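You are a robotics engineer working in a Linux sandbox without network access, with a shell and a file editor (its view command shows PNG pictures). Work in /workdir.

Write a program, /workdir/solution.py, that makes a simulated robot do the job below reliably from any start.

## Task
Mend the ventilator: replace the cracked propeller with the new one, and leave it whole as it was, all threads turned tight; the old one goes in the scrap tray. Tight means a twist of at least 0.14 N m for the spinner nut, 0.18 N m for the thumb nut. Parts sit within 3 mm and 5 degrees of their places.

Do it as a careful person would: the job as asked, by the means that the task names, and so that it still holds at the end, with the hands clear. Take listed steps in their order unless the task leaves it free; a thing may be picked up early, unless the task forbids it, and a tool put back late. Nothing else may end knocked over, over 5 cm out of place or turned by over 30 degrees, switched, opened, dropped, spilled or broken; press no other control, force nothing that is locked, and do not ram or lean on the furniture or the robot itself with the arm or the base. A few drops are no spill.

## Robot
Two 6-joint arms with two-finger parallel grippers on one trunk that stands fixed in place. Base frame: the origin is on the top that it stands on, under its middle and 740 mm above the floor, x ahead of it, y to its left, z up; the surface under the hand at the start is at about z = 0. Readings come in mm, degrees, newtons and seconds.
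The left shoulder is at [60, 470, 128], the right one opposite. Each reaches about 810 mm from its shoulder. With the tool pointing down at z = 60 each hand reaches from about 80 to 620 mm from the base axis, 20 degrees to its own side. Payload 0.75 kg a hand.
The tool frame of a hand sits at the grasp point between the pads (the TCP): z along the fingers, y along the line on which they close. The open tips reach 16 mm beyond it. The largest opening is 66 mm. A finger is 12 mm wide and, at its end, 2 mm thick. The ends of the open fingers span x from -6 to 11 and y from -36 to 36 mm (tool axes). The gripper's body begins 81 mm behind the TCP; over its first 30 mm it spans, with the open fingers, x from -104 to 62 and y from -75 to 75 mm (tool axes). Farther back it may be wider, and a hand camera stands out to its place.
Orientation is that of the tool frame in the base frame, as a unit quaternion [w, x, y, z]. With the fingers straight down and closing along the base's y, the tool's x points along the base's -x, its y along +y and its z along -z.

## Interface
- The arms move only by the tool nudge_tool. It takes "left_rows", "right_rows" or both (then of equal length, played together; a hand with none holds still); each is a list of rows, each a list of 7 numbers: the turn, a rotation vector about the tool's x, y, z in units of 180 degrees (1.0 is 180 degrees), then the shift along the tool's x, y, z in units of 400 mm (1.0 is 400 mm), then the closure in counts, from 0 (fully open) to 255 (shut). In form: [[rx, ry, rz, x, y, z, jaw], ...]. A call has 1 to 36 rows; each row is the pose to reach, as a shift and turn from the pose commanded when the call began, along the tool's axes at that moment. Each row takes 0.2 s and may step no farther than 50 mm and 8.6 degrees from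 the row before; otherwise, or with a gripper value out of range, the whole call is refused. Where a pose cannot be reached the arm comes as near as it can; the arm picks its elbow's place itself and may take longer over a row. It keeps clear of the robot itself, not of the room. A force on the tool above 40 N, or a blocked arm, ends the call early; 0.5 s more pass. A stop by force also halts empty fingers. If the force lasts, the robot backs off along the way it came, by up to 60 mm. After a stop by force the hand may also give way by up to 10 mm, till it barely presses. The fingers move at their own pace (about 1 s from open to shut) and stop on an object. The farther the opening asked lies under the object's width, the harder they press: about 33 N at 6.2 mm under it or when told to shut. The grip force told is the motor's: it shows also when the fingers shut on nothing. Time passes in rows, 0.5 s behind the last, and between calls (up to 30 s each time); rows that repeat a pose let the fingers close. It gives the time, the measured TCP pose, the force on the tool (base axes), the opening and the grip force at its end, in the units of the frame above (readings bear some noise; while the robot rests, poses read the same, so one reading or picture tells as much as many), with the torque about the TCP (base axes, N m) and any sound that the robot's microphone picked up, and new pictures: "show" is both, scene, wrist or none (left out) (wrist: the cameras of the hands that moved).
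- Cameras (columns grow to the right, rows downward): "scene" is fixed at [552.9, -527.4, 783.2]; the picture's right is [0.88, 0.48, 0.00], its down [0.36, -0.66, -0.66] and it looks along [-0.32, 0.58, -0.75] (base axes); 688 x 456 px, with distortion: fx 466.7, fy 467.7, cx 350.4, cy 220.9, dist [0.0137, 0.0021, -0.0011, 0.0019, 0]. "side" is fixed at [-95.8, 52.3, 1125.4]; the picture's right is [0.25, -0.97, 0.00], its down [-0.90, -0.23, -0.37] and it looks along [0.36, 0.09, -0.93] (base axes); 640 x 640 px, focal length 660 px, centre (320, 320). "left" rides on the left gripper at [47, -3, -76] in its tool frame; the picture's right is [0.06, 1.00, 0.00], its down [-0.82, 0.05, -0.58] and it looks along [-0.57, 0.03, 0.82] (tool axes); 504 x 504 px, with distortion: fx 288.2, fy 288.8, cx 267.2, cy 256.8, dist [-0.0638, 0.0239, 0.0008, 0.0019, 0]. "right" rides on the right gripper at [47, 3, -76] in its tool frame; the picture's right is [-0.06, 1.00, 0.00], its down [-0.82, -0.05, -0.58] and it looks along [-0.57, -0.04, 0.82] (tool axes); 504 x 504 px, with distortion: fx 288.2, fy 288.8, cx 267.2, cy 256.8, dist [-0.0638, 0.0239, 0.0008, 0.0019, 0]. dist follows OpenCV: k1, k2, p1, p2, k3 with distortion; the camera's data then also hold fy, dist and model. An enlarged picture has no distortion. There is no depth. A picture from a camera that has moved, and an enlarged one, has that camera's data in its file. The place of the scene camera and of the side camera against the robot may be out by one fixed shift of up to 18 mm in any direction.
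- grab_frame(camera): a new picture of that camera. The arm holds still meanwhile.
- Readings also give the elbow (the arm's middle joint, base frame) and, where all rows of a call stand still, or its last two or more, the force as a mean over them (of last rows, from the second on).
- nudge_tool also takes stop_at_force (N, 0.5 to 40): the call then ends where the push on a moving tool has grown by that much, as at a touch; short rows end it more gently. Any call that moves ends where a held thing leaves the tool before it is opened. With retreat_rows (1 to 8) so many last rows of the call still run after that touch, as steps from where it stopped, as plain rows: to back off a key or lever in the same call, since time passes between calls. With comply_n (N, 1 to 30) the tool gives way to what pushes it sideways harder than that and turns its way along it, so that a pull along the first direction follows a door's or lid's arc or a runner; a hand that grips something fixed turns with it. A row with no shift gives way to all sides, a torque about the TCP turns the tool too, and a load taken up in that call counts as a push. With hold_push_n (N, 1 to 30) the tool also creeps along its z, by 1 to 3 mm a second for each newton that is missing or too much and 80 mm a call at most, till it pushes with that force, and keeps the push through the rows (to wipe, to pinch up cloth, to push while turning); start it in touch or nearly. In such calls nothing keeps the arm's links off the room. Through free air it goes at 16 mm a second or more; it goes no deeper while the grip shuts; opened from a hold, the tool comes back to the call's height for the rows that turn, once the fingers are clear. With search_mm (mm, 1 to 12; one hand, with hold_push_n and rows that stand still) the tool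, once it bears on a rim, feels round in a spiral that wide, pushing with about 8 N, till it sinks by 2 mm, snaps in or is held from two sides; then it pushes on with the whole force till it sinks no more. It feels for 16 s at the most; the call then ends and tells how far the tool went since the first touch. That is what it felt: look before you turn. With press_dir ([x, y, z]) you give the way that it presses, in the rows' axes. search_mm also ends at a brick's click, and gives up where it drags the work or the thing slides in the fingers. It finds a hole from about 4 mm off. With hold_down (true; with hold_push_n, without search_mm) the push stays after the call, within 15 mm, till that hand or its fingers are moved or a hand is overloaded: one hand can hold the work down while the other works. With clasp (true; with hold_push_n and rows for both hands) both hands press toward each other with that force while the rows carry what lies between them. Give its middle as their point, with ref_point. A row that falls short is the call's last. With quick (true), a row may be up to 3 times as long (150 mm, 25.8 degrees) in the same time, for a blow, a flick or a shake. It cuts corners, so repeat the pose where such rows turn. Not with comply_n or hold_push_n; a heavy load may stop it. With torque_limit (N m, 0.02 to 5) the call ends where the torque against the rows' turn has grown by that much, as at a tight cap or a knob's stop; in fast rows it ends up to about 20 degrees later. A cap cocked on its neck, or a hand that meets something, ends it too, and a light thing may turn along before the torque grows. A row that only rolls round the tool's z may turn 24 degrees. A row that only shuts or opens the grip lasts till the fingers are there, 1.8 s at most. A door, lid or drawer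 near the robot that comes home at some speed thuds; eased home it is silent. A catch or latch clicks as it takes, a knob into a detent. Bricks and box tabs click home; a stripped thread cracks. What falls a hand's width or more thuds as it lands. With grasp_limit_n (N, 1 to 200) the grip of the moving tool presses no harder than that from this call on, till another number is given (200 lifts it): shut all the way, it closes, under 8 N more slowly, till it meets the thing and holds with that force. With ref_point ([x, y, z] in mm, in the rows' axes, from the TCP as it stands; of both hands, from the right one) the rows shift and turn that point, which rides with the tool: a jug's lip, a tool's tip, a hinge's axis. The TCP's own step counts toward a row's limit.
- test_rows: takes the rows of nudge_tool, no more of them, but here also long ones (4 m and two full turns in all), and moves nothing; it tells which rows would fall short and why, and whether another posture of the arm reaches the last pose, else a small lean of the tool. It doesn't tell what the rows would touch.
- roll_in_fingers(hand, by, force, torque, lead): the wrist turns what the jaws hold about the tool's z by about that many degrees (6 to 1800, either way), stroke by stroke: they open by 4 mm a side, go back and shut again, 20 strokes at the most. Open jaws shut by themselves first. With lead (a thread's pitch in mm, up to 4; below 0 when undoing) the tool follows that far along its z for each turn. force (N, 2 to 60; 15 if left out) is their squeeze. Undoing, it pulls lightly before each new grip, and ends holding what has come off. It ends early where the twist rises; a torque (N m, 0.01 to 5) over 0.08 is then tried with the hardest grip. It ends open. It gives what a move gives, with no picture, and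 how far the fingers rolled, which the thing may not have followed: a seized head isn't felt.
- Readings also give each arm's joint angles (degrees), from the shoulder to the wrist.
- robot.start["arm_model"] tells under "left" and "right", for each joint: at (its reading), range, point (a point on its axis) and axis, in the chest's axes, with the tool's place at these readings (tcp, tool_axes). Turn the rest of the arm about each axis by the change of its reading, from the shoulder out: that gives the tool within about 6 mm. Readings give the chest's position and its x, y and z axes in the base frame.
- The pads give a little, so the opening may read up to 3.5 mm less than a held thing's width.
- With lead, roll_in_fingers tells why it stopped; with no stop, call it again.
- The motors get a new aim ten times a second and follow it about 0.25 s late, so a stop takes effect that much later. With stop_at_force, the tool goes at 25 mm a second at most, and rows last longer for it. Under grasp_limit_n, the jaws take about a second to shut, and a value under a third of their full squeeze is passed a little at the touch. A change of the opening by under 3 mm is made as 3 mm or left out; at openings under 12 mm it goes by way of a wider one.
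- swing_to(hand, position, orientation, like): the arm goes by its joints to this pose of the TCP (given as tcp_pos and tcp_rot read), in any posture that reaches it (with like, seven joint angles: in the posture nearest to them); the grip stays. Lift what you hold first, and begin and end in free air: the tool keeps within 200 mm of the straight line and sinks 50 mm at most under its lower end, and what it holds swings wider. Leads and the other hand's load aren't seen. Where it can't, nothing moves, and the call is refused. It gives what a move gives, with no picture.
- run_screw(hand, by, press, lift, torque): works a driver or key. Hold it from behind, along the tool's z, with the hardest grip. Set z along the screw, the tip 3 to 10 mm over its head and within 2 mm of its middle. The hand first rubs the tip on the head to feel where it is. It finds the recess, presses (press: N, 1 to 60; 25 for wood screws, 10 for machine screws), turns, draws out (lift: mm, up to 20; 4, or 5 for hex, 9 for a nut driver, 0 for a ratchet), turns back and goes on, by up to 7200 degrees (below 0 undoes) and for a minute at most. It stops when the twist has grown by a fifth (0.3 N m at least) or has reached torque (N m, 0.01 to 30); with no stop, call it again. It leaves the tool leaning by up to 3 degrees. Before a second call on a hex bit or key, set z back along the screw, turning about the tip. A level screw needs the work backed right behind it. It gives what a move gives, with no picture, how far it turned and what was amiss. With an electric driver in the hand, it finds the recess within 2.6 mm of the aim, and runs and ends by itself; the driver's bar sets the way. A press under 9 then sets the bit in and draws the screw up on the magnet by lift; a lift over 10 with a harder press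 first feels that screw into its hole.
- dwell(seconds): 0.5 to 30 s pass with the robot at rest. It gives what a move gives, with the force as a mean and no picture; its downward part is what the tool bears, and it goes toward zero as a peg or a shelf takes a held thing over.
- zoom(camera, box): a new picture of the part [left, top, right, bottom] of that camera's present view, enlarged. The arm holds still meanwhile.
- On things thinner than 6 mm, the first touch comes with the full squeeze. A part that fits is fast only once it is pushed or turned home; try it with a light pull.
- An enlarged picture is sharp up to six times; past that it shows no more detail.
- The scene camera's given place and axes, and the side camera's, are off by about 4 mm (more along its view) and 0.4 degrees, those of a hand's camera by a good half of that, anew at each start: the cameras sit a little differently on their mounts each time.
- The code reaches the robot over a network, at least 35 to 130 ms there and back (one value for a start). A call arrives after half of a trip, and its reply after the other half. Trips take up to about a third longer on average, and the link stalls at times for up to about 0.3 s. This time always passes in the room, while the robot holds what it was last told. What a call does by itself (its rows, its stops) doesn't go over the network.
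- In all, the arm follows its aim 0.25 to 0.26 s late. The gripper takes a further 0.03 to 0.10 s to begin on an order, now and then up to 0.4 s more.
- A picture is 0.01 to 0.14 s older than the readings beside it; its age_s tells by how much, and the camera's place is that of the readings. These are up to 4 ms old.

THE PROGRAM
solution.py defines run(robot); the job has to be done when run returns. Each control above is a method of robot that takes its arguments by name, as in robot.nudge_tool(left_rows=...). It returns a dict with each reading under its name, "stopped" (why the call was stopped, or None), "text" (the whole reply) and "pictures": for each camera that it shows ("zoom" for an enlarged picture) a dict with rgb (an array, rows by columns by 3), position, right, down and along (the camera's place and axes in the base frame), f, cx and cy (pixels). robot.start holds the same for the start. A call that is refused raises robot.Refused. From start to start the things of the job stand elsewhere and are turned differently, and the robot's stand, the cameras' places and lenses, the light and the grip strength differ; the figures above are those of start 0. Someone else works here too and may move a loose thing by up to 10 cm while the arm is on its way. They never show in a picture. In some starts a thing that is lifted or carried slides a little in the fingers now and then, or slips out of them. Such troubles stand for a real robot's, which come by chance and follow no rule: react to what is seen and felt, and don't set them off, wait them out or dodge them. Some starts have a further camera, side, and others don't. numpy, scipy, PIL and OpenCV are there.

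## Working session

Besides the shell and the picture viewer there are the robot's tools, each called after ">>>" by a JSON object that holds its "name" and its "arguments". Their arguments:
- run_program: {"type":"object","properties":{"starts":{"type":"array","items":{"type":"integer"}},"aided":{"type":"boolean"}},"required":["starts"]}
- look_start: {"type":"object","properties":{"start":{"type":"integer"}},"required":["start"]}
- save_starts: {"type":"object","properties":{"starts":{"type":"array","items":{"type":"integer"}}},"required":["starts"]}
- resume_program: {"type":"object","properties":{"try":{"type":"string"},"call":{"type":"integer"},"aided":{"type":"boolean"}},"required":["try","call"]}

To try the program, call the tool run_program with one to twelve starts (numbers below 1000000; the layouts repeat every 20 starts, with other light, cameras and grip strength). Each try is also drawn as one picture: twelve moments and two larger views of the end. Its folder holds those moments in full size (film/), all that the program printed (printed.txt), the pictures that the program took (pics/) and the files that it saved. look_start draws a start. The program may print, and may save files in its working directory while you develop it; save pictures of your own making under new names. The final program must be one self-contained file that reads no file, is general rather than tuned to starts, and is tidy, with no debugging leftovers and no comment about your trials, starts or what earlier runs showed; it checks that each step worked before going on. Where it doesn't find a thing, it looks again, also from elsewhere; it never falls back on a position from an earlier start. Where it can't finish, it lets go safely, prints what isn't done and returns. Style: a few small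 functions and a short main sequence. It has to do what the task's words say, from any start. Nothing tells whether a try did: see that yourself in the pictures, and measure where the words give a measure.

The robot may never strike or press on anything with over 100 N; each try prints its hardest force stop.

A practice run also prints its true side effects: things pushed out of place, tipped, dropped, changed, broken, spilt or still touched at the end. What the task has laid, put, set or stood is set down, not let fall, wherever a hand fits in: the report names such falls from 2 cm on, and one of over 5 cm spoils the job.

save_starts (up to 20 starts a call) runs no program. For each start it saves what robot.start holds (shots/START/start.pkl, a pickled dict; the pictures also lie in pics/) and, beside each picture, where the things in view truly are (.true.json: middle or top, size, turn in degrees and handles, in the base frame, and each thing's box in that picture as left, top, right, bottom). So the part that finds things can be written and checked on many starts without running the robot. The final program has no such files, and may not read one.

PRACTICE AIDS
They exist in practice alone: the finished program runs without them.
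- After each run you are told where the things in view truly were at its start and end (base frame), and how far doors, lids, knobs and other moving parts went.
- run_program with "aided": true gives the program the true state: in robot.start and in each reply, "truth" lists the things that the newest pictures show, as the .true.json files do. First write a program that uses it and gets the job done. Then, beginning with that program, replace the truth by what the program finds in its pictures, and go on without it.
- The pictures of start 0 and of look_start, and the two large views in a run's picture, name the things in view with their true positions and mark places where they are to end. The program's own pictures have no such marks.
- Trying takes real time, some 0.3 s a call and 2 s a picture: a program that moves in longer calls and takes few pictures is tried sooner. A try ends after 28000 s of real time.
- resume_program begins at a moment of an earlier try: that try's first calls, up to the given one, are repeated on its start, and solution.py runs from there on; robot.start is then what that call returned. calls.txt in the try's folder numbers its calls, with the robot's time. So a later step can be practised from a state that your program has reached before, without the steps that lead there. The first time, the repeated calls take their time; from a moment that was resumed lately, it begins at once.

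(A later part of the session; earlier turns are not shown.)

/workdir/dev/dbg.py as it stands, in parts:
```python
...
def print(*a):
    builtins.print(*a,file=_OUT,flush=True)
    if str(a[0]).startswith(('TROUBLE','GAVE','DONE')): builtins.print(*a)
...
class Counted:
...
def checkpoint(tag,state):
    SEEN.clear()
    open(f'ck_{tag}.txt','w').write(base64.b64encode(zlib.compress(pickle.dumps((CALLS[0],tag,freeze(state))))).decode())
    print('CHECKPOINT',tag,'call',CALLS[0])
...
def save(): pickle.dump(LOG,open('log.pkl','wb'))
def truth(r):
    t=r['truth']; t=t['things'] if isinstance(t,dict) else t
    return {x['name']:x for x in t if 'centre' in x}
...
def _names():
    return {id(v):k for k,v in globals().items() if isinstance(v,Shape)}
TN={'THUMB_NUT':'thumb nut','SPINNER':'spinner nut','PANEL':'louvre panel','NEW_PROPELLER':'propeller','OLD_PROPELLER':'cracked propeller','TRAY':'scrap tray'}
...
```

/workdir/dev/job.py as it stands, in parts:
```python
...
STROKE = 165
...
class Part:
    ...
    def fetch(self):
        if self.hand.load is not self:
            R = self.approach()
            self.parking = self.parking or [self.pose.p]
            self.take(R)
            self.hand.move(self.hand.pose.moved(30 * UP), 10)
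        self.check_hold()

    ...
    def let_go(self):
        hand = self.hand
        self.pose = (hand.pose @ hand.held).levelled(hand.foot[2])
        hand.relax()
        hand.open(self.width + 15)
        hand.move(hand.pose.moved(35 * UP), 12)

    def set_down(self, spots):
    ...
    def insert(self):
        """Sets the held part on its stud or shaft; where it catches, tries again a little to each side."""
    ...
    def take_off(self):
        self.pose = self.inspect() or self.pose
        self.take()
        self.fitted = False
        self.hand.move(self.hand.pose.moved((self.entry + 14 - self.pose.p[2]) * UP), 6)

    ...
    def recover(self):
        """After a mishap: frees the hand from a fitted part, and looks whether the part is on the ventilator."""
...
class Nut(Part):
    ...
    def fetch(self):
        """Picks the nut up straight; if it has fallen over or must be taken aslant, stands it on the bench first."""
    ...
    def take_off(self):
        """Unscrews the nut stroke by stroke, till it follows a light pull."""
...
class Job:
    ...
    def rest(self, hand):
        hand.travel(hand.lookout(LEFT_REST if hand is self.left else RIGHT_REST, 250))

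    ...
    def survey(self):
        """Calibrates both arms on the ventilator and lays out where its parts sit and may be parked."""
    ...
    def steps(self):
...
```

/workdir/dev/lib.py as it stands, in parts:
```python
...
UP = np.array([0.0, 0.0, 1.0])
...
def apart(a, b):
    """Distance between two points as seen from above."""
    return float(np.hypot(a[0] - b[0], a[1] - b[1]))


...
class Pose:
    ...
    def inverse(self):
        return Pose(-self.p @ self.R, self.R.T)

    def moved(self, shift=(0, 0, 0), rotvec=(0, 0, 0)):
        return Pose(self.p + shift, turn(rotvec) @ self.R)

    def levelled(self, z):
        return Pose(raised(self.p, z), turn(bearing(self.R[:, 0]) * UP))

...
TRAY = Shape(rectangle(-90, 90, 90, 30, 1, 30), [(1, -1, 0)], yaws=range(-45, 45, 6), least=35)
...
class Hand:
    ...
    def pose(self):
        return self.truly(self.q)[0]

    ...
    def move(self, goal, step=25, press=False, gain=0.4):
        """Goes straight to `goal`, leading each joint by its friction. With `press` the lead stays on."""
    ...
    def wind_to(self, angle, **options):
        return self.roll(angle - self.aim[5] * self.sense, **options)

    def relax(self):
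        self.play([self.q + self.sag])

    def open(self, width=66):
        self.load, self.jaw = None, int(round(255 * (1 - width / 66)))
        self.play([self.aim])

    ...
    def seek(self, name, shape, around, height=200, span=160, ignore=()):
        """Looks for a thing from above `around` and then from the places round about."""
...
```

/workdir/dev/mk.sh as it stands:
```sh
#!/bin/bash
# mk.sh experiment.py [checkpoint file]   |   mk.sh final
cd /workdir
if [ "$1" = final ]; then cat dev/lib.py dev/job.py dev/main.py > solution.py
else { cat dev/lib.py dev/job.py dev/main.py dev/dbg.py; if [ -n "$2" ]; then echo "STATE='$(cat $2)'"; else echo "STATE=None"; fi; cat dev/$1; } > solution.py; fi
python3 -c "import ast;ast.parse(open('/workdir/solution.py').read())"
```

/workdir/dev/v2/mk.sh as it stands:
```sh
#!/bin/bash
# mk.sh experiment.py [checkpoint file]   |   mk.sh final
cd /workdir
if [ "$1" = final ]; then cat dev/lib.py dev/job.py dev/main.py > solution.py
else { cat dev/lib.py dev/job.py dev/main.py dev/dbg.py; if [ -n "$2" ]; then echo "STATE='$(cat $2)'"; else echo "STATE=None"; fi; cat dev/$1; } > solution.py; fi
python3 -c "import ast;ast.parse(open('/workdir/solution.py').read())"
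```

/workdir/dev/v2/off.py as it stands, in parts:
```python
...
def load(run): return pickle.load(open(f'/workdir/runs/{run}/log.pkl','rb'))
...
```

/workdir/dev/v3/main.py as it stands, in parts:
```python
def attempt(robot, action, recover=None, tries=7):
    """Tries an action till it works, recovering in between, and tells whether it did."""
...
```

View /workdir/runs/061_start224/film.png

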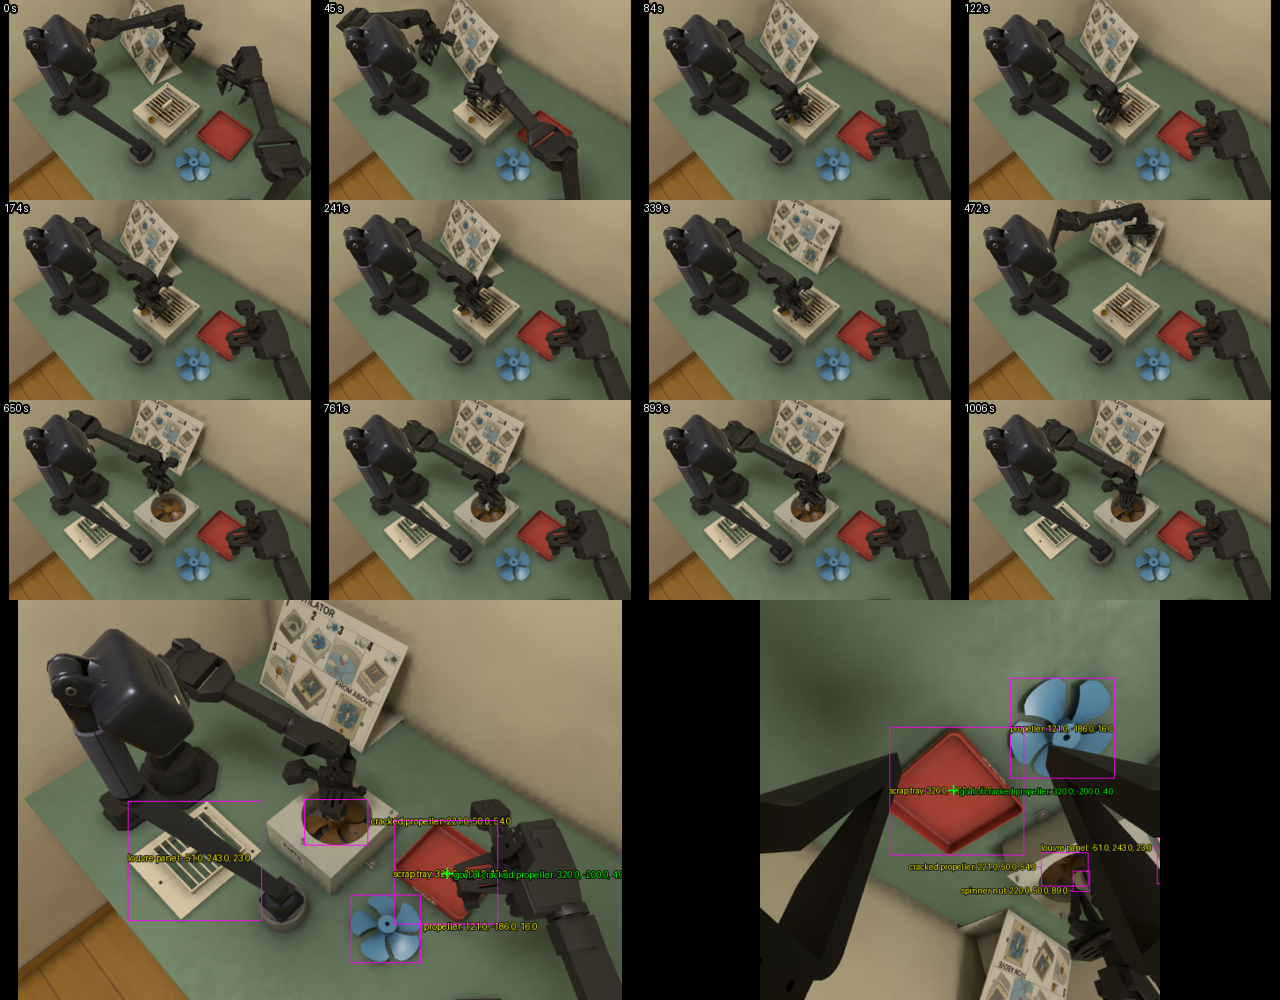

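```bash
cd /workdir; cat > dev/e26.py <<'E'
WHICH={'thumb':30}
def run(robot):
    robot=Counted(robot)
    try:
        job=Job(robot); job.survey()
        for i,(name,part,step) in enumerate(job.steps()[:4]):
            h=part.hand; key=next(k for k in ('thumb','panel','spinner','old') if getattr(job,k) is part)
            if key=='old':
                job.rest(job.left); job.tray=h.seek('scrap tray',TRAY,job.tray,230).levelled(0); part.parking=[job.tray((0,0,4))]
            out=[]
            for k in range(WHICH.get(key,0)):
                try:
                    stage='off'
                    if part.fitted: part.take_off()
                    part.fetch(); stage='park'; part.set_down(part.parking)
                    stage='fetch'; part.fetch()
                    stage='insert'; part.insert()
                    if isinstance(part,Nut):
                        stage='screw'; h.relax(); h.move(h.pose.moved(-UP),press=True); w=h.wrist; h.wind_to(STROKE); part.turns-=(h.wrist-w)/360
                    else: part.let_go()
                except Trouble as e:
                    checkpoint(f'{i}_{k}t',job); n=CALLS[0]
                    p=h.fan.inverse()(h.foot); time.sleep(2); T={}
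                    for cam in ('scene','left','right'): T.update(truth(robot.grab_frame(camera=cam)))
                    t=T.get(TN[_names()[id(part.shape)]])
                    c=t and np.array(t['centre'])-[*FAN,0]
                    builtins.print('LOOP',key,k,stage,'' if 'slipped' in str(e) else e,'c',n,'hand',p.round(),'lies',c,t and t['tilt'])
                    if t and c[2]>30 and apart(c,h.fan.inverse()(part.seat.p))>15: return
                    part.recover()
            if set(WHICH)<=set(('thumb','panel','spinner','old')[:i+1]): return
            attempt(robot,step,part.recover)
    finally: save()
_run=run
def run(robot):
    global FAN
    FAN=truth(robot.start)['spinner nut']['centre'][:2]
    _run(robot)
E
dev/mk.sh e26.py
```

```text
(no output)
```

>>> {"name": "run_program", "arguments": {"starts": [224,232,210,227,246,213], "aided": true}}

```text
start 224: the program ran to its end; ended at 300 s after 173 calls; force stops 0; side effects: none; picture: runs/062_start224/film.png
truly, at the start (base frame, mm): propeller middle [121.0, -186.0, 16.0], turned -105.0 degrees; louvre panel middle [207.0, 50.0, 105.0], turned -90.0 degrees; spinner nut middle [220.0, 50.0, 83.0], turned -90.0 degrees; thumb nut middle [113.0, 50.0, 100.0], turned -90.0 degrees; cracked propeller middle [221.0, 50.0, 54.0], turned -90.0 degrees; scrap tray top [320.0, -200.0, 4.0], turned -90.0 degrees; scrap tray middle [320.0, -200.0, 15.0], turned -90.0 degrees; fan leaflet middle [456.0, 418.0, 133.0], turned -106.0 degrees
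truly, at the end (base frame, mm): propeller middle [121.0, -186.0, 16.0], turned -105.0 degrees; louvre panel middle [208.0, 50.0, 105.0], turned -90.0 degrees; spinner nut middle [220.0, 50.0, 83.0], turned -90.0 degrees; thumb nut middle [120.0, 13.0, 100.0], turned -23.0 degrees; cracked propeller middle [221.0, 50.0, 54.0], turned -90.0 degrees; scrap tray top [320.0, -200.0, 4.0], turned -90.0 degrees; scrap tray middle [320.0, -200.0, 15.0], turned -90.0 degrees
LOOP thumb 2 off  c 170 hand [-106.   -3.  124.] lies [-100.  -37.  100.] 180

start 232: the program ran to its end; ended at 2066 s after 1261 calls; force stops 9, the hardest at 50 N; side effects: kf louvre is still touched; kf nut is still touched; picture: runs/062_start232/film.png
truly, at the start (base frame, mm): propeller middle [188.0, -45.0, 16.0], turned -70.0 degrees; louvre panel middle [407.0, 100.0, 105.0], turned -90.0 degrees; spinner nut middle [420.0, 100.0, 83.0], turned -90.0 degrees; thumb nut middle [313.0, 100.0, 100.0], turned -90.0 degrees; cracked propeller middle [421.0, 100.0, 54.0], turned -90.0 degrees; scrap tray top [520.0, -150.0, 4.0], turned -90.0 degrees; scrap tray middle [520.0, -150.0, 15.0], turned -90.0 degrees; fan leaflet middle [701.0, 286.0, 133.0], turned -87.0 degrees
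truly, at the end (base frame, mm): propeller middle [188.0, -45.0, 16.0], turned -70.0 degrees; louvre panel middle [436.0, 296.0, 62.0], turned -90.0 degrees; spinner nut middle [420.0, 100.0, 83.0], turned -90.0 degrees; thumb nut middle [325.0, 333.0, 42.0], turned -27.0 degrees; cracked propeller middle [421.0, 100.0, 54.0], turned -90.0 degrees; scrap tray top [520.0, -150.0, 4.0], turned -90.0 degrees; fan leaflet middle [701.0, 286.0, 133.0], turned -87.0 degrees
LOOP thumb 9 park  c 503 hand [-99. 138. 127.] lies [-33. 295.  13.] 90
LOOP thumb 14 insert  c 794 hand [-94. 179. 121.] lies [-73. 131.  13.] 90
LOOP thumb 15 insert the left arm was stopped in row 4 (left hand): the force on the tool passed its limit at 43 N (the readings are from after the stop); the commanded pose is now the measured one c 1058 hand [-109.   -4.  111.] lies [-109.   -3.  121.] 1
LOOP thumb 16 insert the left arm was stopped in row 4 (left hand): the force on the tool passed its limit at 41 N (the readings are from after the stop); the commanded pose is now the measured one c 1242 hand [-105.   -0.  110.] lies [-105.    0.  120.] 0
LOOP thumb 17 park there is no room to set the thumb nut down c 1258 hand [-94. 232.  31.] lies [-95. 233.  42.] 2

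start 210: the program ran to its end; ended at 2548 s after 1542 calls; force stops 0; side effects: kf nut is still touched; picture: runs/062_start210/film.png
truly, at the start (base frame, mm): propeller middle [174.0, -65.0, 16.0], turned 84.0 degrees; louvre panel middle [407.0, 50.0, 105.0], turned -90.0 degrees; spinner nut middle [420.0, 50.0, 83.0], turned -90.0 degrees; thumb nut middle [313.0, 50.0, 100.0], turned -90.0 degrees; cracked propeller middle [421.0, 50.0, 54.0], turned -90.0 degrees; scrap tray top [520.0, -200.0, 4.0], turned -90.0 degrees; scrap tray middle [520.0, -200.0, 15.0], turned -90.0 degrees
truly, at the end (base frame, mm): propeller middle [174.0, -65.0, 16.0], turned 84.0 degrees; louvre panel middle [407.0, 50.0, 105.0], turned -90.0 degrees; spinner nut middle [420.0, 50.0, 83.0], turned -90.0 degrees; thumb nut middle [313.0, 50.0, 105.0], turned 65.0 degrees; cracked propeller middle [421.0, 50.0, 54.0], turned -90.0 degrees; scrap tray top [520.0, -200.0, 4.0], turned -90.0 degrees; scrap tray middle [520.0, -200.0, 15.0], turned -90.0 degrees
LOOP thumb 2 park  c 178 hand [-94. 180.  38.] lies [-109.  166.   13.] 90
LOOP thumb 3 off  c 207 hand [-100.  173.   42.] lies [-52. 218.  10.] 180
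LOOP thumb 4 off  c 270 hand [  2. 207.  57.] lies [ -9. 207.  13.] 90
LOOP thumb 7 insert  c 432 hand [-96. 180. 114.] lies [-96. 173.  10.] 0
LOOP thumb 15 insert  c 798 hand [-102.   46.  125.] lies [-33. 315.  12.] 50
LOOP thumb 21 fetch  c 1143 hand [-96. 180.  29.] lies [-106.  198.   13.] 90
LOOP thumb 22 park  c 1223 hand [-94. 179.  37.] lies [-94. 179.  10.] 0

start 227: the program ran to its end; ended at 2564 s after 1557 calls; force stops 0; side effects: kf nut is still touched; picture: runs/062_start227/film.png
truly, at the start (base frame, mm): propeller middle [161.0, -123.0, 16.0], turned -151.0 degrees; louvre panel middle [357.0, 100.0, 105.0], turned -90.0 degrees; spinner nut middle [370.0, 100.0, 83.0], turned -90.0 degrees; thumb nut middle [263.0, 100.0, 100.0], turned -90.0 degrees; cracked propeller middle [371.0, 100.0, 54.0], turned -90.0 degrees; scrap tray top [470.0, -150.0, 4.0], turned -90.0 degrees; scrap tray middle [470.0, -150.0, 15.0], turned -90.0 degrees
truly, at the end (base frame, mm): propeller middle [161.0, -123.0, 16.0], turned -151.0 degrees; louvre panel middle [357.0, 100.0, 105.0], turned -90.0 degrees; spinner nut middle [370.0, 100.0, 83.0], turned -90.0 degrees; thumb nut middle [263.0, 100.0, 105.0], turned -114.0 degrees; cracked propeller middle [371.0, 100.0, 54.0], turned -90.0 degrees; scrap tray top [470.0, -150.0, 4.0], turned -90.0 degrees; scrap tray middle [470.0, -150.0, 15.0], turned -90.0 degrees
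LOOP thumb 6 park  c 359 hand [-94. 178.  36.] lies [  9. 217.  13.] 90
LOOP thumb 7 off  c 411 hand [  8. 212.  35.] lies [  9. 221.  12.] 50
LOOP thumb 13 fetch  c 740 hand [-94. 178.  30.] lies [-95. 178.  10.] 0
LOOP thumb 19 park  c 1002 hand [-92. 180.  37.] lies [-94. 157.  13.] 90
LOOP thumb 21 park  c 1138 hand [-94. 180.  38.] lies [-95. 179.  10.] 0
LOOP thumb 24 fetch  c 1282 hand [-95. 178.  30.] lies [-118.  187.   13.] 90
LOOP thumb 26 park  c 1408 hand [-93. 178.  57.] lies [-94. 179.  10.] 0

start 246: the program ran to its end; ended at 876 s after 496 calls; force stops 0; side effects: none; picture: runs/062_start246/film.png
truly, at the start (base frame, mm): propeller middle [125.0, -180.0, 16.0], turned -140.0 degrees; louvre panel middle [257.0, 100.0, 105.0], turned -90.0 degrees; spinner nut middle [270.0, 100.0, 83.0], turned -90.0 degrees; thumb nut middle [163.0, 100.0, 100.0], turned -90.0 degrees; cracked propeller middle [271.0, 100.0, 54.0], turned -90.0 degrees; scrap tray top [370.0, -150.0, 4.0], turned -90.0 degrees; scrap tray middle [370.0, -150.0, 15.0], turned -90.0 degrees; fan leaflet middle [439.0, 457.0, 133.0], turned -77.0 degrees
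truly, at the end (base frame, mm): propeller middle [125.0, -180.0, 16.0], turned -140.0 degrees; louvre panel middle [257.0, 100.0, 105.0], turned -90.0 degrees; spinner nut middle [270.0, 100.0, 83.0], turned -90.0 degrees; thumb nut middle [171.0, 196.0, 100.0], turned -80.0 degrees; cracked propeller middle [271.0, 100.0, 54.0], turned -90.0 degrees; scrap tray top [370.0, -150.0, 4.0], turned -90.0 degrees; fan leaflet middle [439.0, 457.0, 133.0], turned -77.0 degrees; scrap tray middle [370.0, -150.0, 15.0], turned -90.0 degrees
LOOP thumb 2 fetch  c 192 hand [-94. 178.  30.] lies [-94. 180.  10.] 0
LOOP thumb 9 park  c 493 hand [-96. 149. 129.] lies [-99.  96. 100.] 0

start 213: the program ran to its end; ended at 2229 s after 1362 calls; force stops 0; side effects: kf nut is still touched; picture: runs/062_start213/film.png
truly, at the start (base frame, mm): propeller middle [156.0, -215.0, 16.0], turned 114.0 degrees; louvre panel middle [307.0, 0.0, 105.0], turned -90.0 degrees; spinner nut middle [320.0, 0.0, 83.0], turned -90.0 degrees; thumb nut middle [213.0, 0.0, 100.0], turned -90.0 degrees; cracked propeller middle [321.0, 0.0, 54.0], turned -90.0 degrees; scrap tray top [420.0, -250.0, 4.0], turned -90.0 degrees; scrap tray middle [420.0, -250.0, 15.0], turned -90.0 degrees; fan leaflet middle [562.0, 349.0, 133.0], turned -93.0 degrees
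truly, at the end (base frame, mm): propeller middle [156.0, -215.0, 16.0], turned 114.0 degrees; louvre panel middle [307.0, 0.0, 105.0], turned -90.0 degrees; spinner nut middle [320.0, 0.0, 83.0], turned -90.0 degrees; thumb nut middle [213.0, 0.0, 105.0], turned 53.0 degrees; cracked propeller middle [321.0, 0.0, 54.0], turned -90.0 degrees; scrap tray top [420.0, -250.0, 4.0], turned -90.0 degrees; scrap tray middle [420.0, -250.0, 15.0], turned -90.0 degrees
LOOP thumb 6 park  c 346 hand [-94. 180.  36.] lies [-97. 179.  10.] 0
```

```bash
cd /workdir; n=$(grep -n "CHECKPOINT 0_14t" runs/062_start232/dbg.txt | cut -d: -f1); awk -v n=$n 'NR>n' runs/062_start232/dbg.txt | grep -v "fit #.*NONE" | grep -E "find|HOLD|close|SLIDE|CHECK|>>|INSPECT" | cut -c1-200 | head -60
```

```text
  INSPECT thumb nut None
   find #130 THUMB_NUT [350.93 239.93   5.18] rot [  54.77   20.87 -129.04] moved [ 27.21 -40.36   5.18] hits 85 0.85 truth [347.0, 231.0] foot 0.0 tilt 90 yaw -145.0
   find #131 THUMB_NUT [351.35 222.85  13.35] rot [-93.5   49.67  93.5 ] moved [  0.41 -17.08  13.35] hits 88 0.90 truth [347.0, 231.0] foot 0.0 tilt 90 yaw -145.0
   find #132 THUMB_NUT [351.38 223.28  13.35] rot [-94.29  48.87  94.29] moved [ 0.03  0.43 -0.  ] hits 92 1.00 truth [347.0, 231.0] foot 0.0 tilt 90 yaw -145.0
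  l close thumb nut w 26.3 g 33.4 held [-10.13   3.3   11.57]
  HOLD #133 thumb nut moved [-2.07 -1.74 -0.28] tilt 89.7 at [346.13 219.77  40.88] truth [342.0, 228.0] foot 27.0 tilt 90
   find #134 THUMB_NUT [419.66 305.94  13.35] rot [ 123.01    8.84 -123.01] moved [-0.28 -0.73  0.41] hits 52 0.80 truth [412.0, 304.0] foot 0.0 tilt 90 yaw -80.0
   find #135 THUMB_NUT [419.74 305.7   13.35] rot [ 123.48    7.93 -123.48] moved [ 0.08 -0.24 13.35] hits 59 0.97 truth [412.0, 304.0] foot 0.0 tilt 90 yaw -80.0
   find #136 THUMB_NUT [405.74 316.95  13.35] rot [ 61.81  73.75 -61.81] moved [-14.    11.25   0.  ] hits 42 0.72 truth [412.0, 304.0] foot 0.0 tilt 90 yaw -80.0
   find #137 THUMB_NUT [420.1  306.28  13.35] rot [ 122.     10.77 -122.  ] moved [ 14.37 -10.67   0.  ] hits 54 0.93 truth [412.0, 304.0] foot 0.0 tilt 90 yaw -80.0
   find #138 THUMB_NUT [406.03 316.73  13.35] rot [ 61.41  73.97 -61.41] moved [-14.08  10.45  -0.  ] hits 40 0.68 truth [412.0, 304.0] foot 0.0 tilt 90 yaw -80.0
   find #139 THUMB_NUT [420.15 306.2   13.35] rot [ 122.3   10.2 -122.3] moved [ 14.13 -10.53   0.  ] hits 61 1.00 truth [412.0, 304.0] foot 0.0 tilt 90 yaw -80.0
   find #140 THUMB_NUT [420.51 305.14  13.35] rot [ 124.14    6.62 -124.14] moved [ 0.36 -1.06 -0.  ] hits 42 0.70 truth [412.0, 304.0] foot 0.0 tilt 90 yaw -80.0
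  l close thumb nut w 26.3 g 33.0 held [ 8.9   0.63 16.53]
  HOLD #141 thumb nut moved [-0.5   1.91 -0.79] tilt 89.2 at [419.66 306.96  41.92] truth [411.0, 304.0] foot 29.0 tilt 89
   find #142 THUMB_NUT [403.6  305.38  -0.  ] rot [-0.   -0.   12.79] moved [-2.16  1.58 -1.91] hits 80 0.82 truth [406.0, 305.0] foot 0.0 tilt 0 yaw 102.0
   find #143 THUMB_NUT [404.33 305.02  -0.  ] rot [-0.   -0.   12.79] moved [ 0.74 -0.36 -0.  ] hits 92 0.96 truth [406.0, 305.0] foot 0.0 tilt 0 yaw 102.0
   find #144 THUMB_NUT [404.44 304.95  -0.  ] rot [-0.    0.   12.79] moved [ 0.11 -0.07  0.  ] hits 96 1.00 truth [406.0, 305.0] foot 0.0 tilt 0 yaw 102.0
  l close thumb nut w 25.5 g 33.0 held [-0.07 -0.15 21.43]
  HOLD #145 thumb nut moved [ 0.47  0.18 -0.56] tilt 0.4 at [403.37 305.73  26.81] truth [405.0, 306.0] foot 27.0 tilt 0
  HOLD #146 thumb nut moved [-0.05 -0.02 -0.11] tilt 0.1 at [321.7  282.5   34.48] truth [323.0, 283.0] foot 35.0 tilt 0
   find #147 THUMB_NUT [322.06 282.11  -0.  ] rot [   0.     -0.   -122.11] moved [-1.67  1.68 -0.  ] hits 84 0.83 truth [325.0, 281.0] foot 0.0 tilt 0 yaw -32.0
   find #148 THUMB_NUT [323.22 281.43   0.  ] rot [  -0.     -0.   -122.11] moved [ 1.16 -0.68  0.  ] hits 70 0.72 truth [325.0, 281.0] foot 0.0 tilt 0 yaw -32.0
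   find #149 THUMB_NUT [323.28 281.05  -0.  ] rot [   0.     -0.   -122.11] moved [ 0.05 -0.38 -0.  ] hits 89 0.97 truth [325.0, 281.0] foot 0.0 tilt 0 yaw -32.0
  l close thumb nut w 25.2 g 33.3 held [ 0.12  0.39 21.09]
  HOLD #150 thumb nut moved [-0.56 -0.24 -0.64] tilt 0.1 at [322.27 281.27  29.13] truth [324.0, 281.0] foot 30.0 tilt 0
  HOLD #151 thumb nut moved [-0.08  0.02  0.15] tilt 0.5 at [310.63 101.13 121.67] truth [312.0, 100.0] foot 122.0 tilt 0
  SLIDE_ON thumb nut False [ 0.92 -0.34 17.89]
  HOLD #152 thumb nut moved [-0.16 -0.06  2.24] tilt 0.7 at [309.39 101.04 111.52] truth [311.0, 100.0] foot 110.0 tilt 4
  SLIDE_ON thumb nut False [-0.36 -0.18 17.61]
  HOLD #153 thumb nut moved [-0.27 -0.02  2.61] tilt 0.7 at [310.2  102.23 111.23] truth [312.0, 102.0] foot 110.0 tilt 3
  SLIDE_ON thumb nut False [ 1.3   0.59 20.11]
  HOLD #154 thumb nut moved [-0.01  0.02  0.14] tilt 0.5 at [310.76 101.79 110.55] truth [312.0, 101.0] foot 109.0 tilt 3
  SLIDE_ON thumb nut False [ 0.42  0.97 19.77]
  HOLD #155 thumb nut moved [-0.03  0.06  0.33] tilt 0.7 at [310.61 103.47 110.28] truth [312.0, 103.0] foot 109.0 tilt 2
  SLIDE_ON thumb nut False [-0.38  0.9  19.86]
  HOLD #156 thumb nut moved [0.   0.02 0.02] tilt 0.7 at [310.91 101.53 110.22] truth [312.0, 101.0] foot 109.0 tilt 2
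  SLIDE_ON thumb nut False [-0.58 -0.58 19.93]
  HOLD #157 thumb nut moved [ 0.04 -0.01 -0.03] tilt 0.7 at [309.49 101.88 110.28] truth [311.0, 101.0] foot 110.0 tilt 2
  SLIDE_ON thumb nut False [-0.33 -2.05 20.07]
  HOLD #158 thumb nut moved [-0.04 -0.01  0.07] tilt 0.4 at [310.42 100.28 110.26] truth [312.0, 100.0] foot 110.0 tilt 2
  SLIDE_ON thumb nut False [ 1.04 -1.51 19.85]
  HOLD #159 thumb nut moved [-0.01  0.01  0.02] tilt 0.2 at [312.23  99.92 110.18] truth [314.0, 99.0] foot 110.0 tilt 2
  SLIDE_ON thumb nut False [ 1.26  2.4  19.77]
  HOLD #160 thumb nut moved [ 0.02  0.04 -0.01] tilt 0.9 at [312.61 103.57 110.08] truth [314.0, 103.0] foot 109.0 tilt 2
  SLIDE_ON thumb nut False [ 0.55  3.04 19.95]
  HOLD #161 thumb nut moved [-0.01  0.01  0.03] tilt 1.2 at [311.83 103.78 110.21] truth [313.0, 103.0] foot 109.0 tilt 2
   >> stopped in row 7 (left hand): the force on the tool passed its limit at 40 N (the readings are from after the stop); the commanded pose is now the measured one
  SLIDE_ON thumb nut False [-2.44 -0.03 20.46]
  HOLD #162 thumb nut moved [-0.12 -0.02  0.25] tilt 0.3 at [308.56 100.54 110.06] truth [310.0, 100.0] foot 110.0 tilt 0
   >> stopped in row 6 (left hand): the force on the tool passed its limit at 40 N (the readings are from after the stop); the commanded pose is now the measured one
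  SLIDE_ON thumb nut False [-2.2  -3.42 20.71]
  HOLD #163 thumb nut moved [-0.01 -0.01  0.02] tilt 0.8 at [307.24  99.31 110.26] truth [309.0, 99.0] foot 110.0 tilt 1
   >> stopped in row 4 (left hand): the force on the tool passed its limit at 43 N (the readings are from after the stop); the commanded pose is now the measured one
CHECKPOINT 0_15t call 1058
  HOLD #164 thumb nut moved [ 0.   -0.   -0.01] tilt 0.6 at [308.75  97.   110.16] truth [311.0, 97.0] foot 110.0 tilt 1
  HOLD #165 thumb nut moved [-0.15 -0.1  -0.28] tilt 2.5 at [316.52 283.85  21.06] truth [318.0, 284.0] foot 21.0 tilt 3
   >> stopped in row 8 (left hand): the force on the tool passed its limit at 47 N (the readings are from after the stop); the commanded pose is now the measured one
   find #166 THUMB_NUT [316.61 284.61  -0.  ] rot [   0.     -0.   -121.84] moved [-1.16  1.   -0.  ] hits 84 0.83 truth [319.0, 284.0] foot 0.0 tilt 0 yaw -27.0
   find #167 THUMB_NUT [317.01 284.31   0.  ] rot [  -0.     -0.   -121.84] moved [ 0.39 -0.31  0.  ] hits 68 0.71 truth [319.0, 284.0] foot 0.0 tilt 0 yaw -27.0
```

```bash
cd /workdir; cat dev/sheet.py; n=$(grep -n "find #132" runs/062_start232/dbg.txt | cut -d: -f1); awk -v n=$n 'NR>=n-2 && NR<n+14' runs/062_start232/dbg.txt | cut -c1-170; python3 - <<'E'
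import pickle,numpy as np
L=pickle.load(open('/workdir/runs/062_start232/log.pkl','rb'))
last=None
for i,e in enumerate(L):
    t=e.get('truth',{}).get('louvre panel')
    if t and (t['centre'],t['tilt'])!=last: last=(t['centre'],t['tilt']); print(i,last,t['yaw'])
from PIL import Image
Image.fromarray(np.hstack([np.asarray(L[i]['pic']['rgb']) for i in (132,133,151)])).save('/workdir/pics/p232.png')
E
```

```text
import pickle, cv2, numpy as np, sys
def sheet(ims,cols=3,size=500,out='/tmp/a.png'):
    o=[]
    for im in ims:
        h,w=im.shape[:2]; k=size/max(h,w); im=cv2.resize(im,None,fx=k,fy=k,interpolation=cv2.INTER_AREA if k<1 else cv2.INTER_CUBIC)
        b=np.zeros((size,size,3),np.uint8); b[:im.shape[0],:im.shape[1]]=im[:size,:size]; o.append(b)
    while len(o)%cols: o.append(o[0]*0)
    cv2.imwrite(out,np.vstack([np.hstack(o[i:i+cols]) for i in range(0,len(o),cols)]))
if __name__=='__main__':
    L=pickle.load(open(sys.argv[1]+'/log.pkl','rb'))
    if len(sys.argv)==2: print([(i,l['tag']) for i,l in enumerate(L)]); sys.exit()
    ims=[]
    for t in sys.argv[4:]:
        l=L[int(t)] if t.lstrip('-').isdigit() else [x for x in L if x['tag']==t][0]
        im=l['pic']['rgb'][:,:,::-1].copy(); cv2.putText(im,t+' '+l['tag'],(5,15),0,0.5,(255,255,0),1); ims.append(im)
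    sheet(ims,int(sys.argv[2]),int(sys.argv[3]))
  l move t=1415.1 c815 to [339.39 240.54 160.  ] miss [0.26 0.46 1.8 ] rot [ 0.01 -0.29  0.24] F [ 0.9 -0.3  0. ] w 65.5 
  l move t=1417.6 c816 to [339.39 240.54  51.99] miss [1.24 0.14 3.69] rot [ 0.15 -0.48  0.02] F [-0.8  3.8  1.4] w 65.3 
   find #132 THUMB_NUT [351.38 223.28  13.35] rot [-94.29  48.87  94.29] moved [ 0.03  0.43 -0.  ] hits 92 1.00 truth [347.0, 231.0] foot 0.0 tilt 90 yaw -145.0
  l move t=1422.1 c819 to [343.59 234.41  23.01] miss [ 0.1   1.62 -1.6 ] rot [ 0.32  0.06 -0.32] F [1.  4.3 0.6] w 39.8 
  l move t=1423.6 c820 to [343.59 234.41  23.01] miss [-0.17  1.72 -1.62] rot [ 0.49 -0.   -0.24] F [ 1.1  3.8 -2.1] w 39.5 
  l move t=1425.2 c821 to [343.59 234.41  23.01] miss [-0.28  1.82 -1.53] rot [ 0.49  0.09 -0.04] F [-0.7  7.1 -0.9] w 39.8 
  l trim c827 miss [ 0.71  1.4  -1.42]
  l close thumb nut w 26.3 g 33.4 held [-10.13   3.3   11.57]
  l move t=1435.1 c829 to [341.54 232.13  51.86] miss [-3.06 -1.7  -2.12] rot [ 0.22  0.19 -0.53] F [-0.8  5.8 -3.4] w 26.3 
  HOLD #133 thumb nut moved [-2.07 -1.74 -0.28] tilt 89.7 at [346.13 219.77  40.88] truth [342.0, 228.0] foot 27.0 tilt 90
  l move t=1437.7 c831 to [338.48 230.42 160.  ] miss [-3.77 -3.4   1.04] rot [-0.38  0.1  -0.05] F [ 0.   0.  -1.3] w 26.5 
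  l move t=1441.8 c832 to [406.71 305.58 160.  ] miss [-0.39 -3.99 -0.91] rot [-0.25  0.3  -0.14] F [ 1.2 -0.8  0.1] w 26.5 
  l move t=1444.2 c833 to [406.71 305.58  47.18] miss [ 0.29 -1.64 -0.12] rot [-0.45  0.06 -0.19] F [-1.2  0.5 -2. ] w 26.5 
  l move t=1446.6 c834 to [406.71 305.58  19.18] miss [ 0.41 -1.74  2.6 ] rot [-0.73 -0.28 -0.1 ] F [-0.3  0.2  8.7] w 26.5 PRESS
  l move t=1450.2 c837 to [406.74 303.14  56.96] miss [-0.88 -1.17 -1.22] rot [-0.32  0.19  0.16] F [ 0.6  0.9 -0.6] w 40.3 
  l move t=1453.7 c839 to [405.54 301.44 160.  ] miss [-0.91 -1.97  1.03] rot [-0.37  0.01 -0.29] F [ 1.9 -1.8  1.1] w 66.0 
0 ([407.0, 100.0, 105.0], 0) -90.0
132 ([408.0, 100.0, 105.0], 0) -90.0
133 ([407.0, 97.0, 117.0], 7) -90.0
134 ([407.0, 95.0, 119.0], 5) -88.0
152 ([406.0, 95.0, 119.0], 5) -88.0
153 ([407.0, 95.0, 119.0], 5) -88.0
154 ([407.0, 95.0, 120.0], 3) -88.0
155 ([408.0, 95.0, 121.0], 2) -88.0
156 ([408.0, 94.0, 121.0], 2) -88.0
157 ([407.0, 94.0, 121.0], 2) -88.0
158 ([408.0, 93.0, 121.0], 2) -88.0
159 ([410.0, 93.0, 122.0], 2) -88.0
160 ([410.0, 96.0, 121.0], 2) -88.0
161 ([409.0, 95.0, 122.0], 2) -88.0
162 ([406.0, 94.0, 125.0], 0) -88.0
163 ([405.0, 92.0, 124.0], 1) -87.0
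164 ([407.0, 91.0, 124.0], 1) -87.0
165 ([393.0, 126.0, 121.0], 12) -101.0
166 ([399.0, 113.0, 117.0], 6) -97.0
172 ([400.0, 112.0, 117.0], 6) -97.0
173 ([401.0, 112.0, 117.0], 6) -96.0
176 ([400.0, 110.0, 118.0], 5) -96.0
177 ([401.0, 111.0, 117.0], 5) -96.0
179 ([399.0, 112.0, 117.0], 6) -97.0
180 ([399.0, 111.0, 120.0], 4) -96.0
181 ([395.0, 109.0, 123.0], 1) -96.0
182 ([401.0, 115.0, 123.0], 2) -95.0
183 ([404.0, 112.0, 123.0], 1) -95.0
184 ([404.0, 111.0, 123.0], 1) -95.0
185 ([420.0, 236.0, 82.0], 41) -89.0
186 ([433.0, 297.0, 62.0], 25) -90.0
```

View /workdir/pics/p232.png

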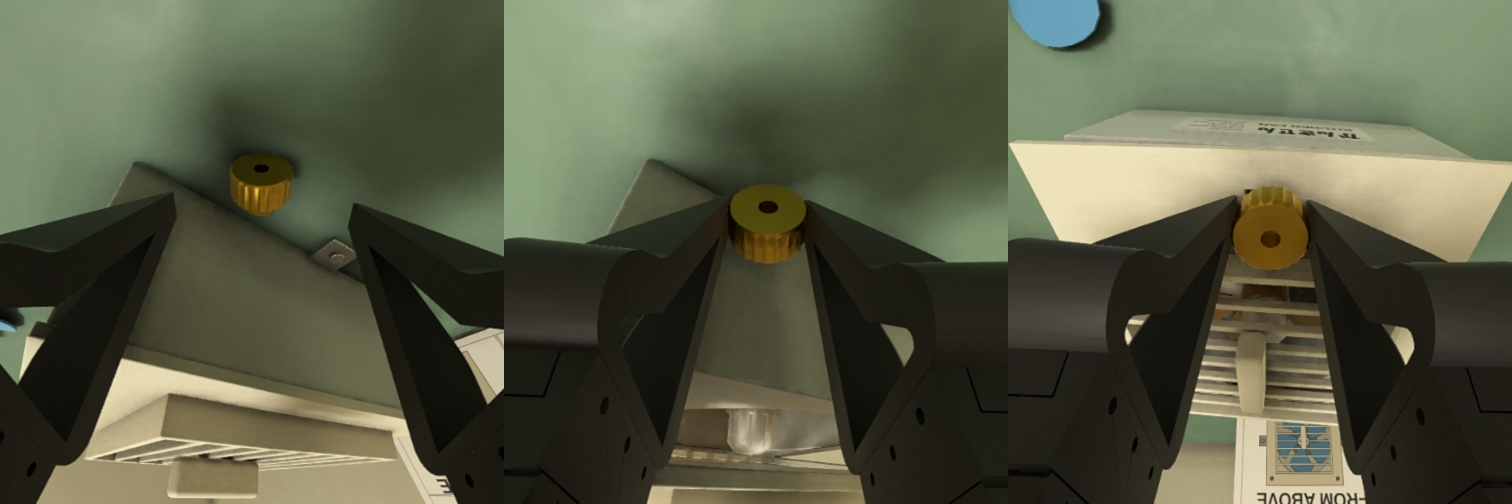

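```bash
cd /workdir; sed -i "s/^WHICH=.*/WHICH={'spinner':30}/" dev/e26.py; dev/mk.sh e26.py
```

```text
(no output)
```

>>> {"name": "run_program", "arguments": {"starts": [224,232,210,227,246,213], "aided": true}}

```text
start 224: the program ran to its end; ended at 2507 s after 1517 calls; force stops 0; side effects: kf spinner is still touched; picture: runs/063_start224/film.png
truly, at the start (base frame, mm): propeller middle [121.0, -186.0, 16.0], turned -105.0 degrees; louvre panel middle [207.0, 50.0, 105.0], turned -90.0 degrees; spinner nut middle [220.0, 50.0, 83.0], turned -90.0 degrees; thumb nut middle [113.0, 50.0, 100.0], turned -90.0 degrees; cracked propeller middle [221.0, 50.0, 54.0], turned -90.0 degrees; scrap tray top [320.0, -200.0, 4.0], turned -90.0 degrees; scrap tray middle [320.0, -200.0, 15.0], turned -90.0 degrees; fan leaflet middle [456.0, 418.0, 133.0], turned -106.0 degrees
truly, at the end (base frame, mm): propeller middle [121.0, -186.0, 16.0], turned -105.0 degrees; louvre panel middle [-55.0, 203.0, 20.0], turned -89.0 degrees; spinner nut middle [220.0, 50.0, 89.0], turned 100.0 degrees; thumb nut middle [128.0, 229.0, 10.0], turned 55.0 degrees; cracked propeller middle [221.0, 50.0, 54.0], turned -90.0 degrees; scrap tray top [320.0, -200.0, 4.0], turned -90.0 degrees; scrap tray middle [320.0, -200.0, 15.0], turned -90.0 degrees; fan leaflet middle [456.0, 418.0, 133.0], turned -106.0 degrees

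start 232: the program ran to its end; ended at 2629 s after 1642 calls; force stops 0; side effects: kf spinner is still touched; picture: runs/063_start232/film.png
truly, at the start (base frame, mm): propeller middle [188.0, -45.0, 16.0], turned -70.0 degrees; louvre panel middle [407.0, 100.0, 105.0], turned -90.0 degrees; spinner nut middle [420.0, 100.0, 83.0], turned -90.0 degrees; thumb nut middle [313.0, 100.0, 100.0], turned -90.0 degrees; cracked propeller middle [421.0, 100.0, 54.0], turned -90.0 degrees; scrap tray top [520.0, -150.0, 4.0], turned -90.0 degrees; scrap tray middle [520.0, -150.0, 15.0], turned -90.0 degrees; fan leaflet middle [701.0, 286.0, 133.0], turned -87.0 degrees
truly, at the end (base frame, mm): propeller middle [188.0, -45.0, 16.0], turned -70.0 degrees; louvre panel middle [144.0, 198.0, 20.0], turned -90.0 degrees; spinner nut middle [420.0, 100.0, 90.0], turned 82.0 degrees; thumb nut middle [324.0, 280.0, 10.0], turned 21.0 degrees; cracked propeller middle [421.0, 100.0, 54.0], turned -90.0 degrees; scrap tray top [520.0, -150.0, 4.0], turned -90.0 degrees; scrap tray middle [520.0, -150.0, 15.0], turned -90.0 degrees; fan leaflet middle [701.0, 286.0, 133.0], turned -87.0 degrees

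start 210: the program ran to its end; ended at 2544 s after 1558 calls; force stops 0; side effects: kf spinner is still touched; picture: runs/063_start210/film.png
truly, at the start (base frame, mm): propeller middle [174.0, -65.0, 16.0], turned 84.0 degrees; louvre panel middle [407.0, 50.0, 105.0], turned -90.0 degrees; spinner nut middle [420.0, 50.0, 83.0], turned -90.0 degrees; thumb nut middle [313.0, 50.0, 100.0], turned -90.0 degrees; cracked propeller middle [421.0, 50.0, 54.0], turned -90.0 degrees; scrap tray top [520.0, -200.0, 4.0], turned -90.0 degrees; scrap tray middle [520.0, -200.0, 15.0], turned -90.0 degrees
truly, at the end (base frame, mm): propeller middle [174.0, -65.0, 16.0], turned 84.0 degrees; louvre panel middle [143.0, 184.0, 20.0], turned -90.0 degrees; spinner nut middle [420.0, 50.0, 89.0], turned 74.0 degrees; thumb nut middle [324.0, 228.0, 10.0], turned -70.0 degrees; cracked propeller middle [421.0, 50.0, 54.0], turned -90.0 degrees; scrap tray top [520.0, -200.0, 4.0], turned -90.0 degrees; scrap tray middle [520.0, -200.0, 15.0], turned -90.0 degrees; fan leaflet middle [655.0, 434.0, 133.0], turned -105.0 degrees

start 227: the program ran to its end; ended at 2698 s after 1642 calls; force stops 0; side effects: kf spinner is still touched; picture: runs/063_start227/film.png
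truly, at the start (base frame, mm): propeller middle [161.0, -123.0, 16.0], turned -151.0 degrees; louvre panel middle [357.0, 100.0, 105.0], turned -90.0 degrees; spinner nut middle [370.0, 100.0, 83.0], turned -90.0 degrees; thumb nut middle [263.0, 100.0, 100.0], turned -90.0 degrees; cracked propeller middle [371.0, 100.0, 54.0], turned -90.0 degrees; scrap tray top [470.0, -150.0, 4.0], turned -90.0 degrees; scrap tray middle [470.0, -150.0, 15.0], turned -90.0 degrees
truly, at the end (base frame, mm): propeller middle [161.0, -123.0, 16.0], turned -151.0 degrees; louvre panel middle [94.0, 193.0, 20.0], turned -90.0 degrees; spinner nut middle [370.0, 100.0, 90.0], turned 75.0 degrees; thumb nut middle [276.0, 279.0, 10.0], turned 109.0 degrees; cracked propeller middle [371.0, 100.0, 54.0], turned -90.0 degrees; scrap tray top [470.0, -150.0, 4.0], turned -90.0 degrees; scrap tray middle [470.0, -150.0, 15.0], turned -90.0 degrees; fan leaflet middle [589.0, 447.0, 133.0], turned -80.0 degrees

start 246: the program ran to its end; ended at 2618 s after 1539 calls; force stops 0; side effects: kf spinner is still touched; picture: runs/063_start246/film.png
truly, at the start (base frame, mm): propeller middle [125.0, -180.0, 16.0], turned -140.0 degrees; louvre panel middle [257.0, 100.0, 105.0], turned -90.0 degrees; spinner nut middle [270.0, 100.0, 83.0], turned -90.0 degrees; thumb nut middle [163.0, 100.0, 100.0], turned -90.0 degrees; cracked propeller middle [271.0, 100.0, 54.0], turned -90.0 degrees; scrap tray top [370.0, -150.0, 4.0], turned -90.0 degrees; scrap tray middle [370.0, -150.0, 15.0], turned -90.0 degrees; fan leaflet middle [439.0, 457.0, 133.0], turned -77.0 degrees
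truly, at the end (base frame, mm): propeller middle [125.0, -180.0, 16.0], turned -140.0 degrees; louvre panel middle [-6.0, 197.0, 20.0], turned -90.0 degrees; spinner nut middle [270.0, 100.0, 89.0], turned 64.0 degrees; thumb nut middle [176.0, 281.0, 10.0], turned -69.0 degrees; cracked propeller middle [271.0, 100.0, 54.0], turned -90.0 degrees; scrap tray top [370.0, -150.0, 4.0], turned -90.0 degrees; scrap tray middle [370.0, -150.0, 15.0], turned -90.0 degrees; fan leaflet middle [439.0, 457.0, 133.0], turned -77.0 degrees
LOOP spinner 10 insert the spinner nut does not go on c 723 hand [-1. -0. 95.] lies [  2.   1. 106.] 10

start 213: the program ran to its end; ended at 2584 s after 1594 calls; force stops 0; side effects: kf spinner is still touched; picture: runs/063_start213/film.png
truly, at the start (base frame, mm): propeller middle [156.0, -215.0, 16.0], turned 114.0 degrees; louvre panel middle [307.0, 0.0, 105.0], turned -90.0 degrees; spinner nut middle [320.0, 0.0, 83.0], turned -90.0 degrees; thumb nut middle [213.0, 0.0, 100.0], turned -90.0 degrees; cracked propeller middle [321.0, 0.0, 54.0], turned -90.0 degrees; scrap tray top [420.0, -250.0, 4.0], turned -90.0 degrees; scrap tray middle [420.0, -250.0, 15.0], turned -90.0 degrees; fan leaflet middle [562.0, 349.0, 133.0], turned -93.0 degrees
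truly, at the end (base frame, mm): propeller middle [156.0, -215.0, 16.0], turned 114.0 degrees; louvre panel middle [44.0, 207.0, 20.0], turned -90.0 degrees; spinner nut middle [320.0, 0.0, 90.0], turned 116.0 degrees; thumb nut middle [226.0, 179.0, 10.0], turned -70.0 degrees; cracked propeller middle [321.0, 0.0, 54.0], turned -90.0 degrees; scrap tray top [420.0, -250.0, 4.0], turned -90.0 degrees; scrap tray middle [420.0, -250.0, 15.0], turned -90.0 degrees; fan leaflet middle [562.0, 349.0, 133.0], turned -93.0 degrees
```

```bash
cd /workdir; sed -i "s/^WHICH=.*/WHICH={'panel':30}/" dev/e26.py; dev/mk.sh e26.py
```

```text
(no output)
```

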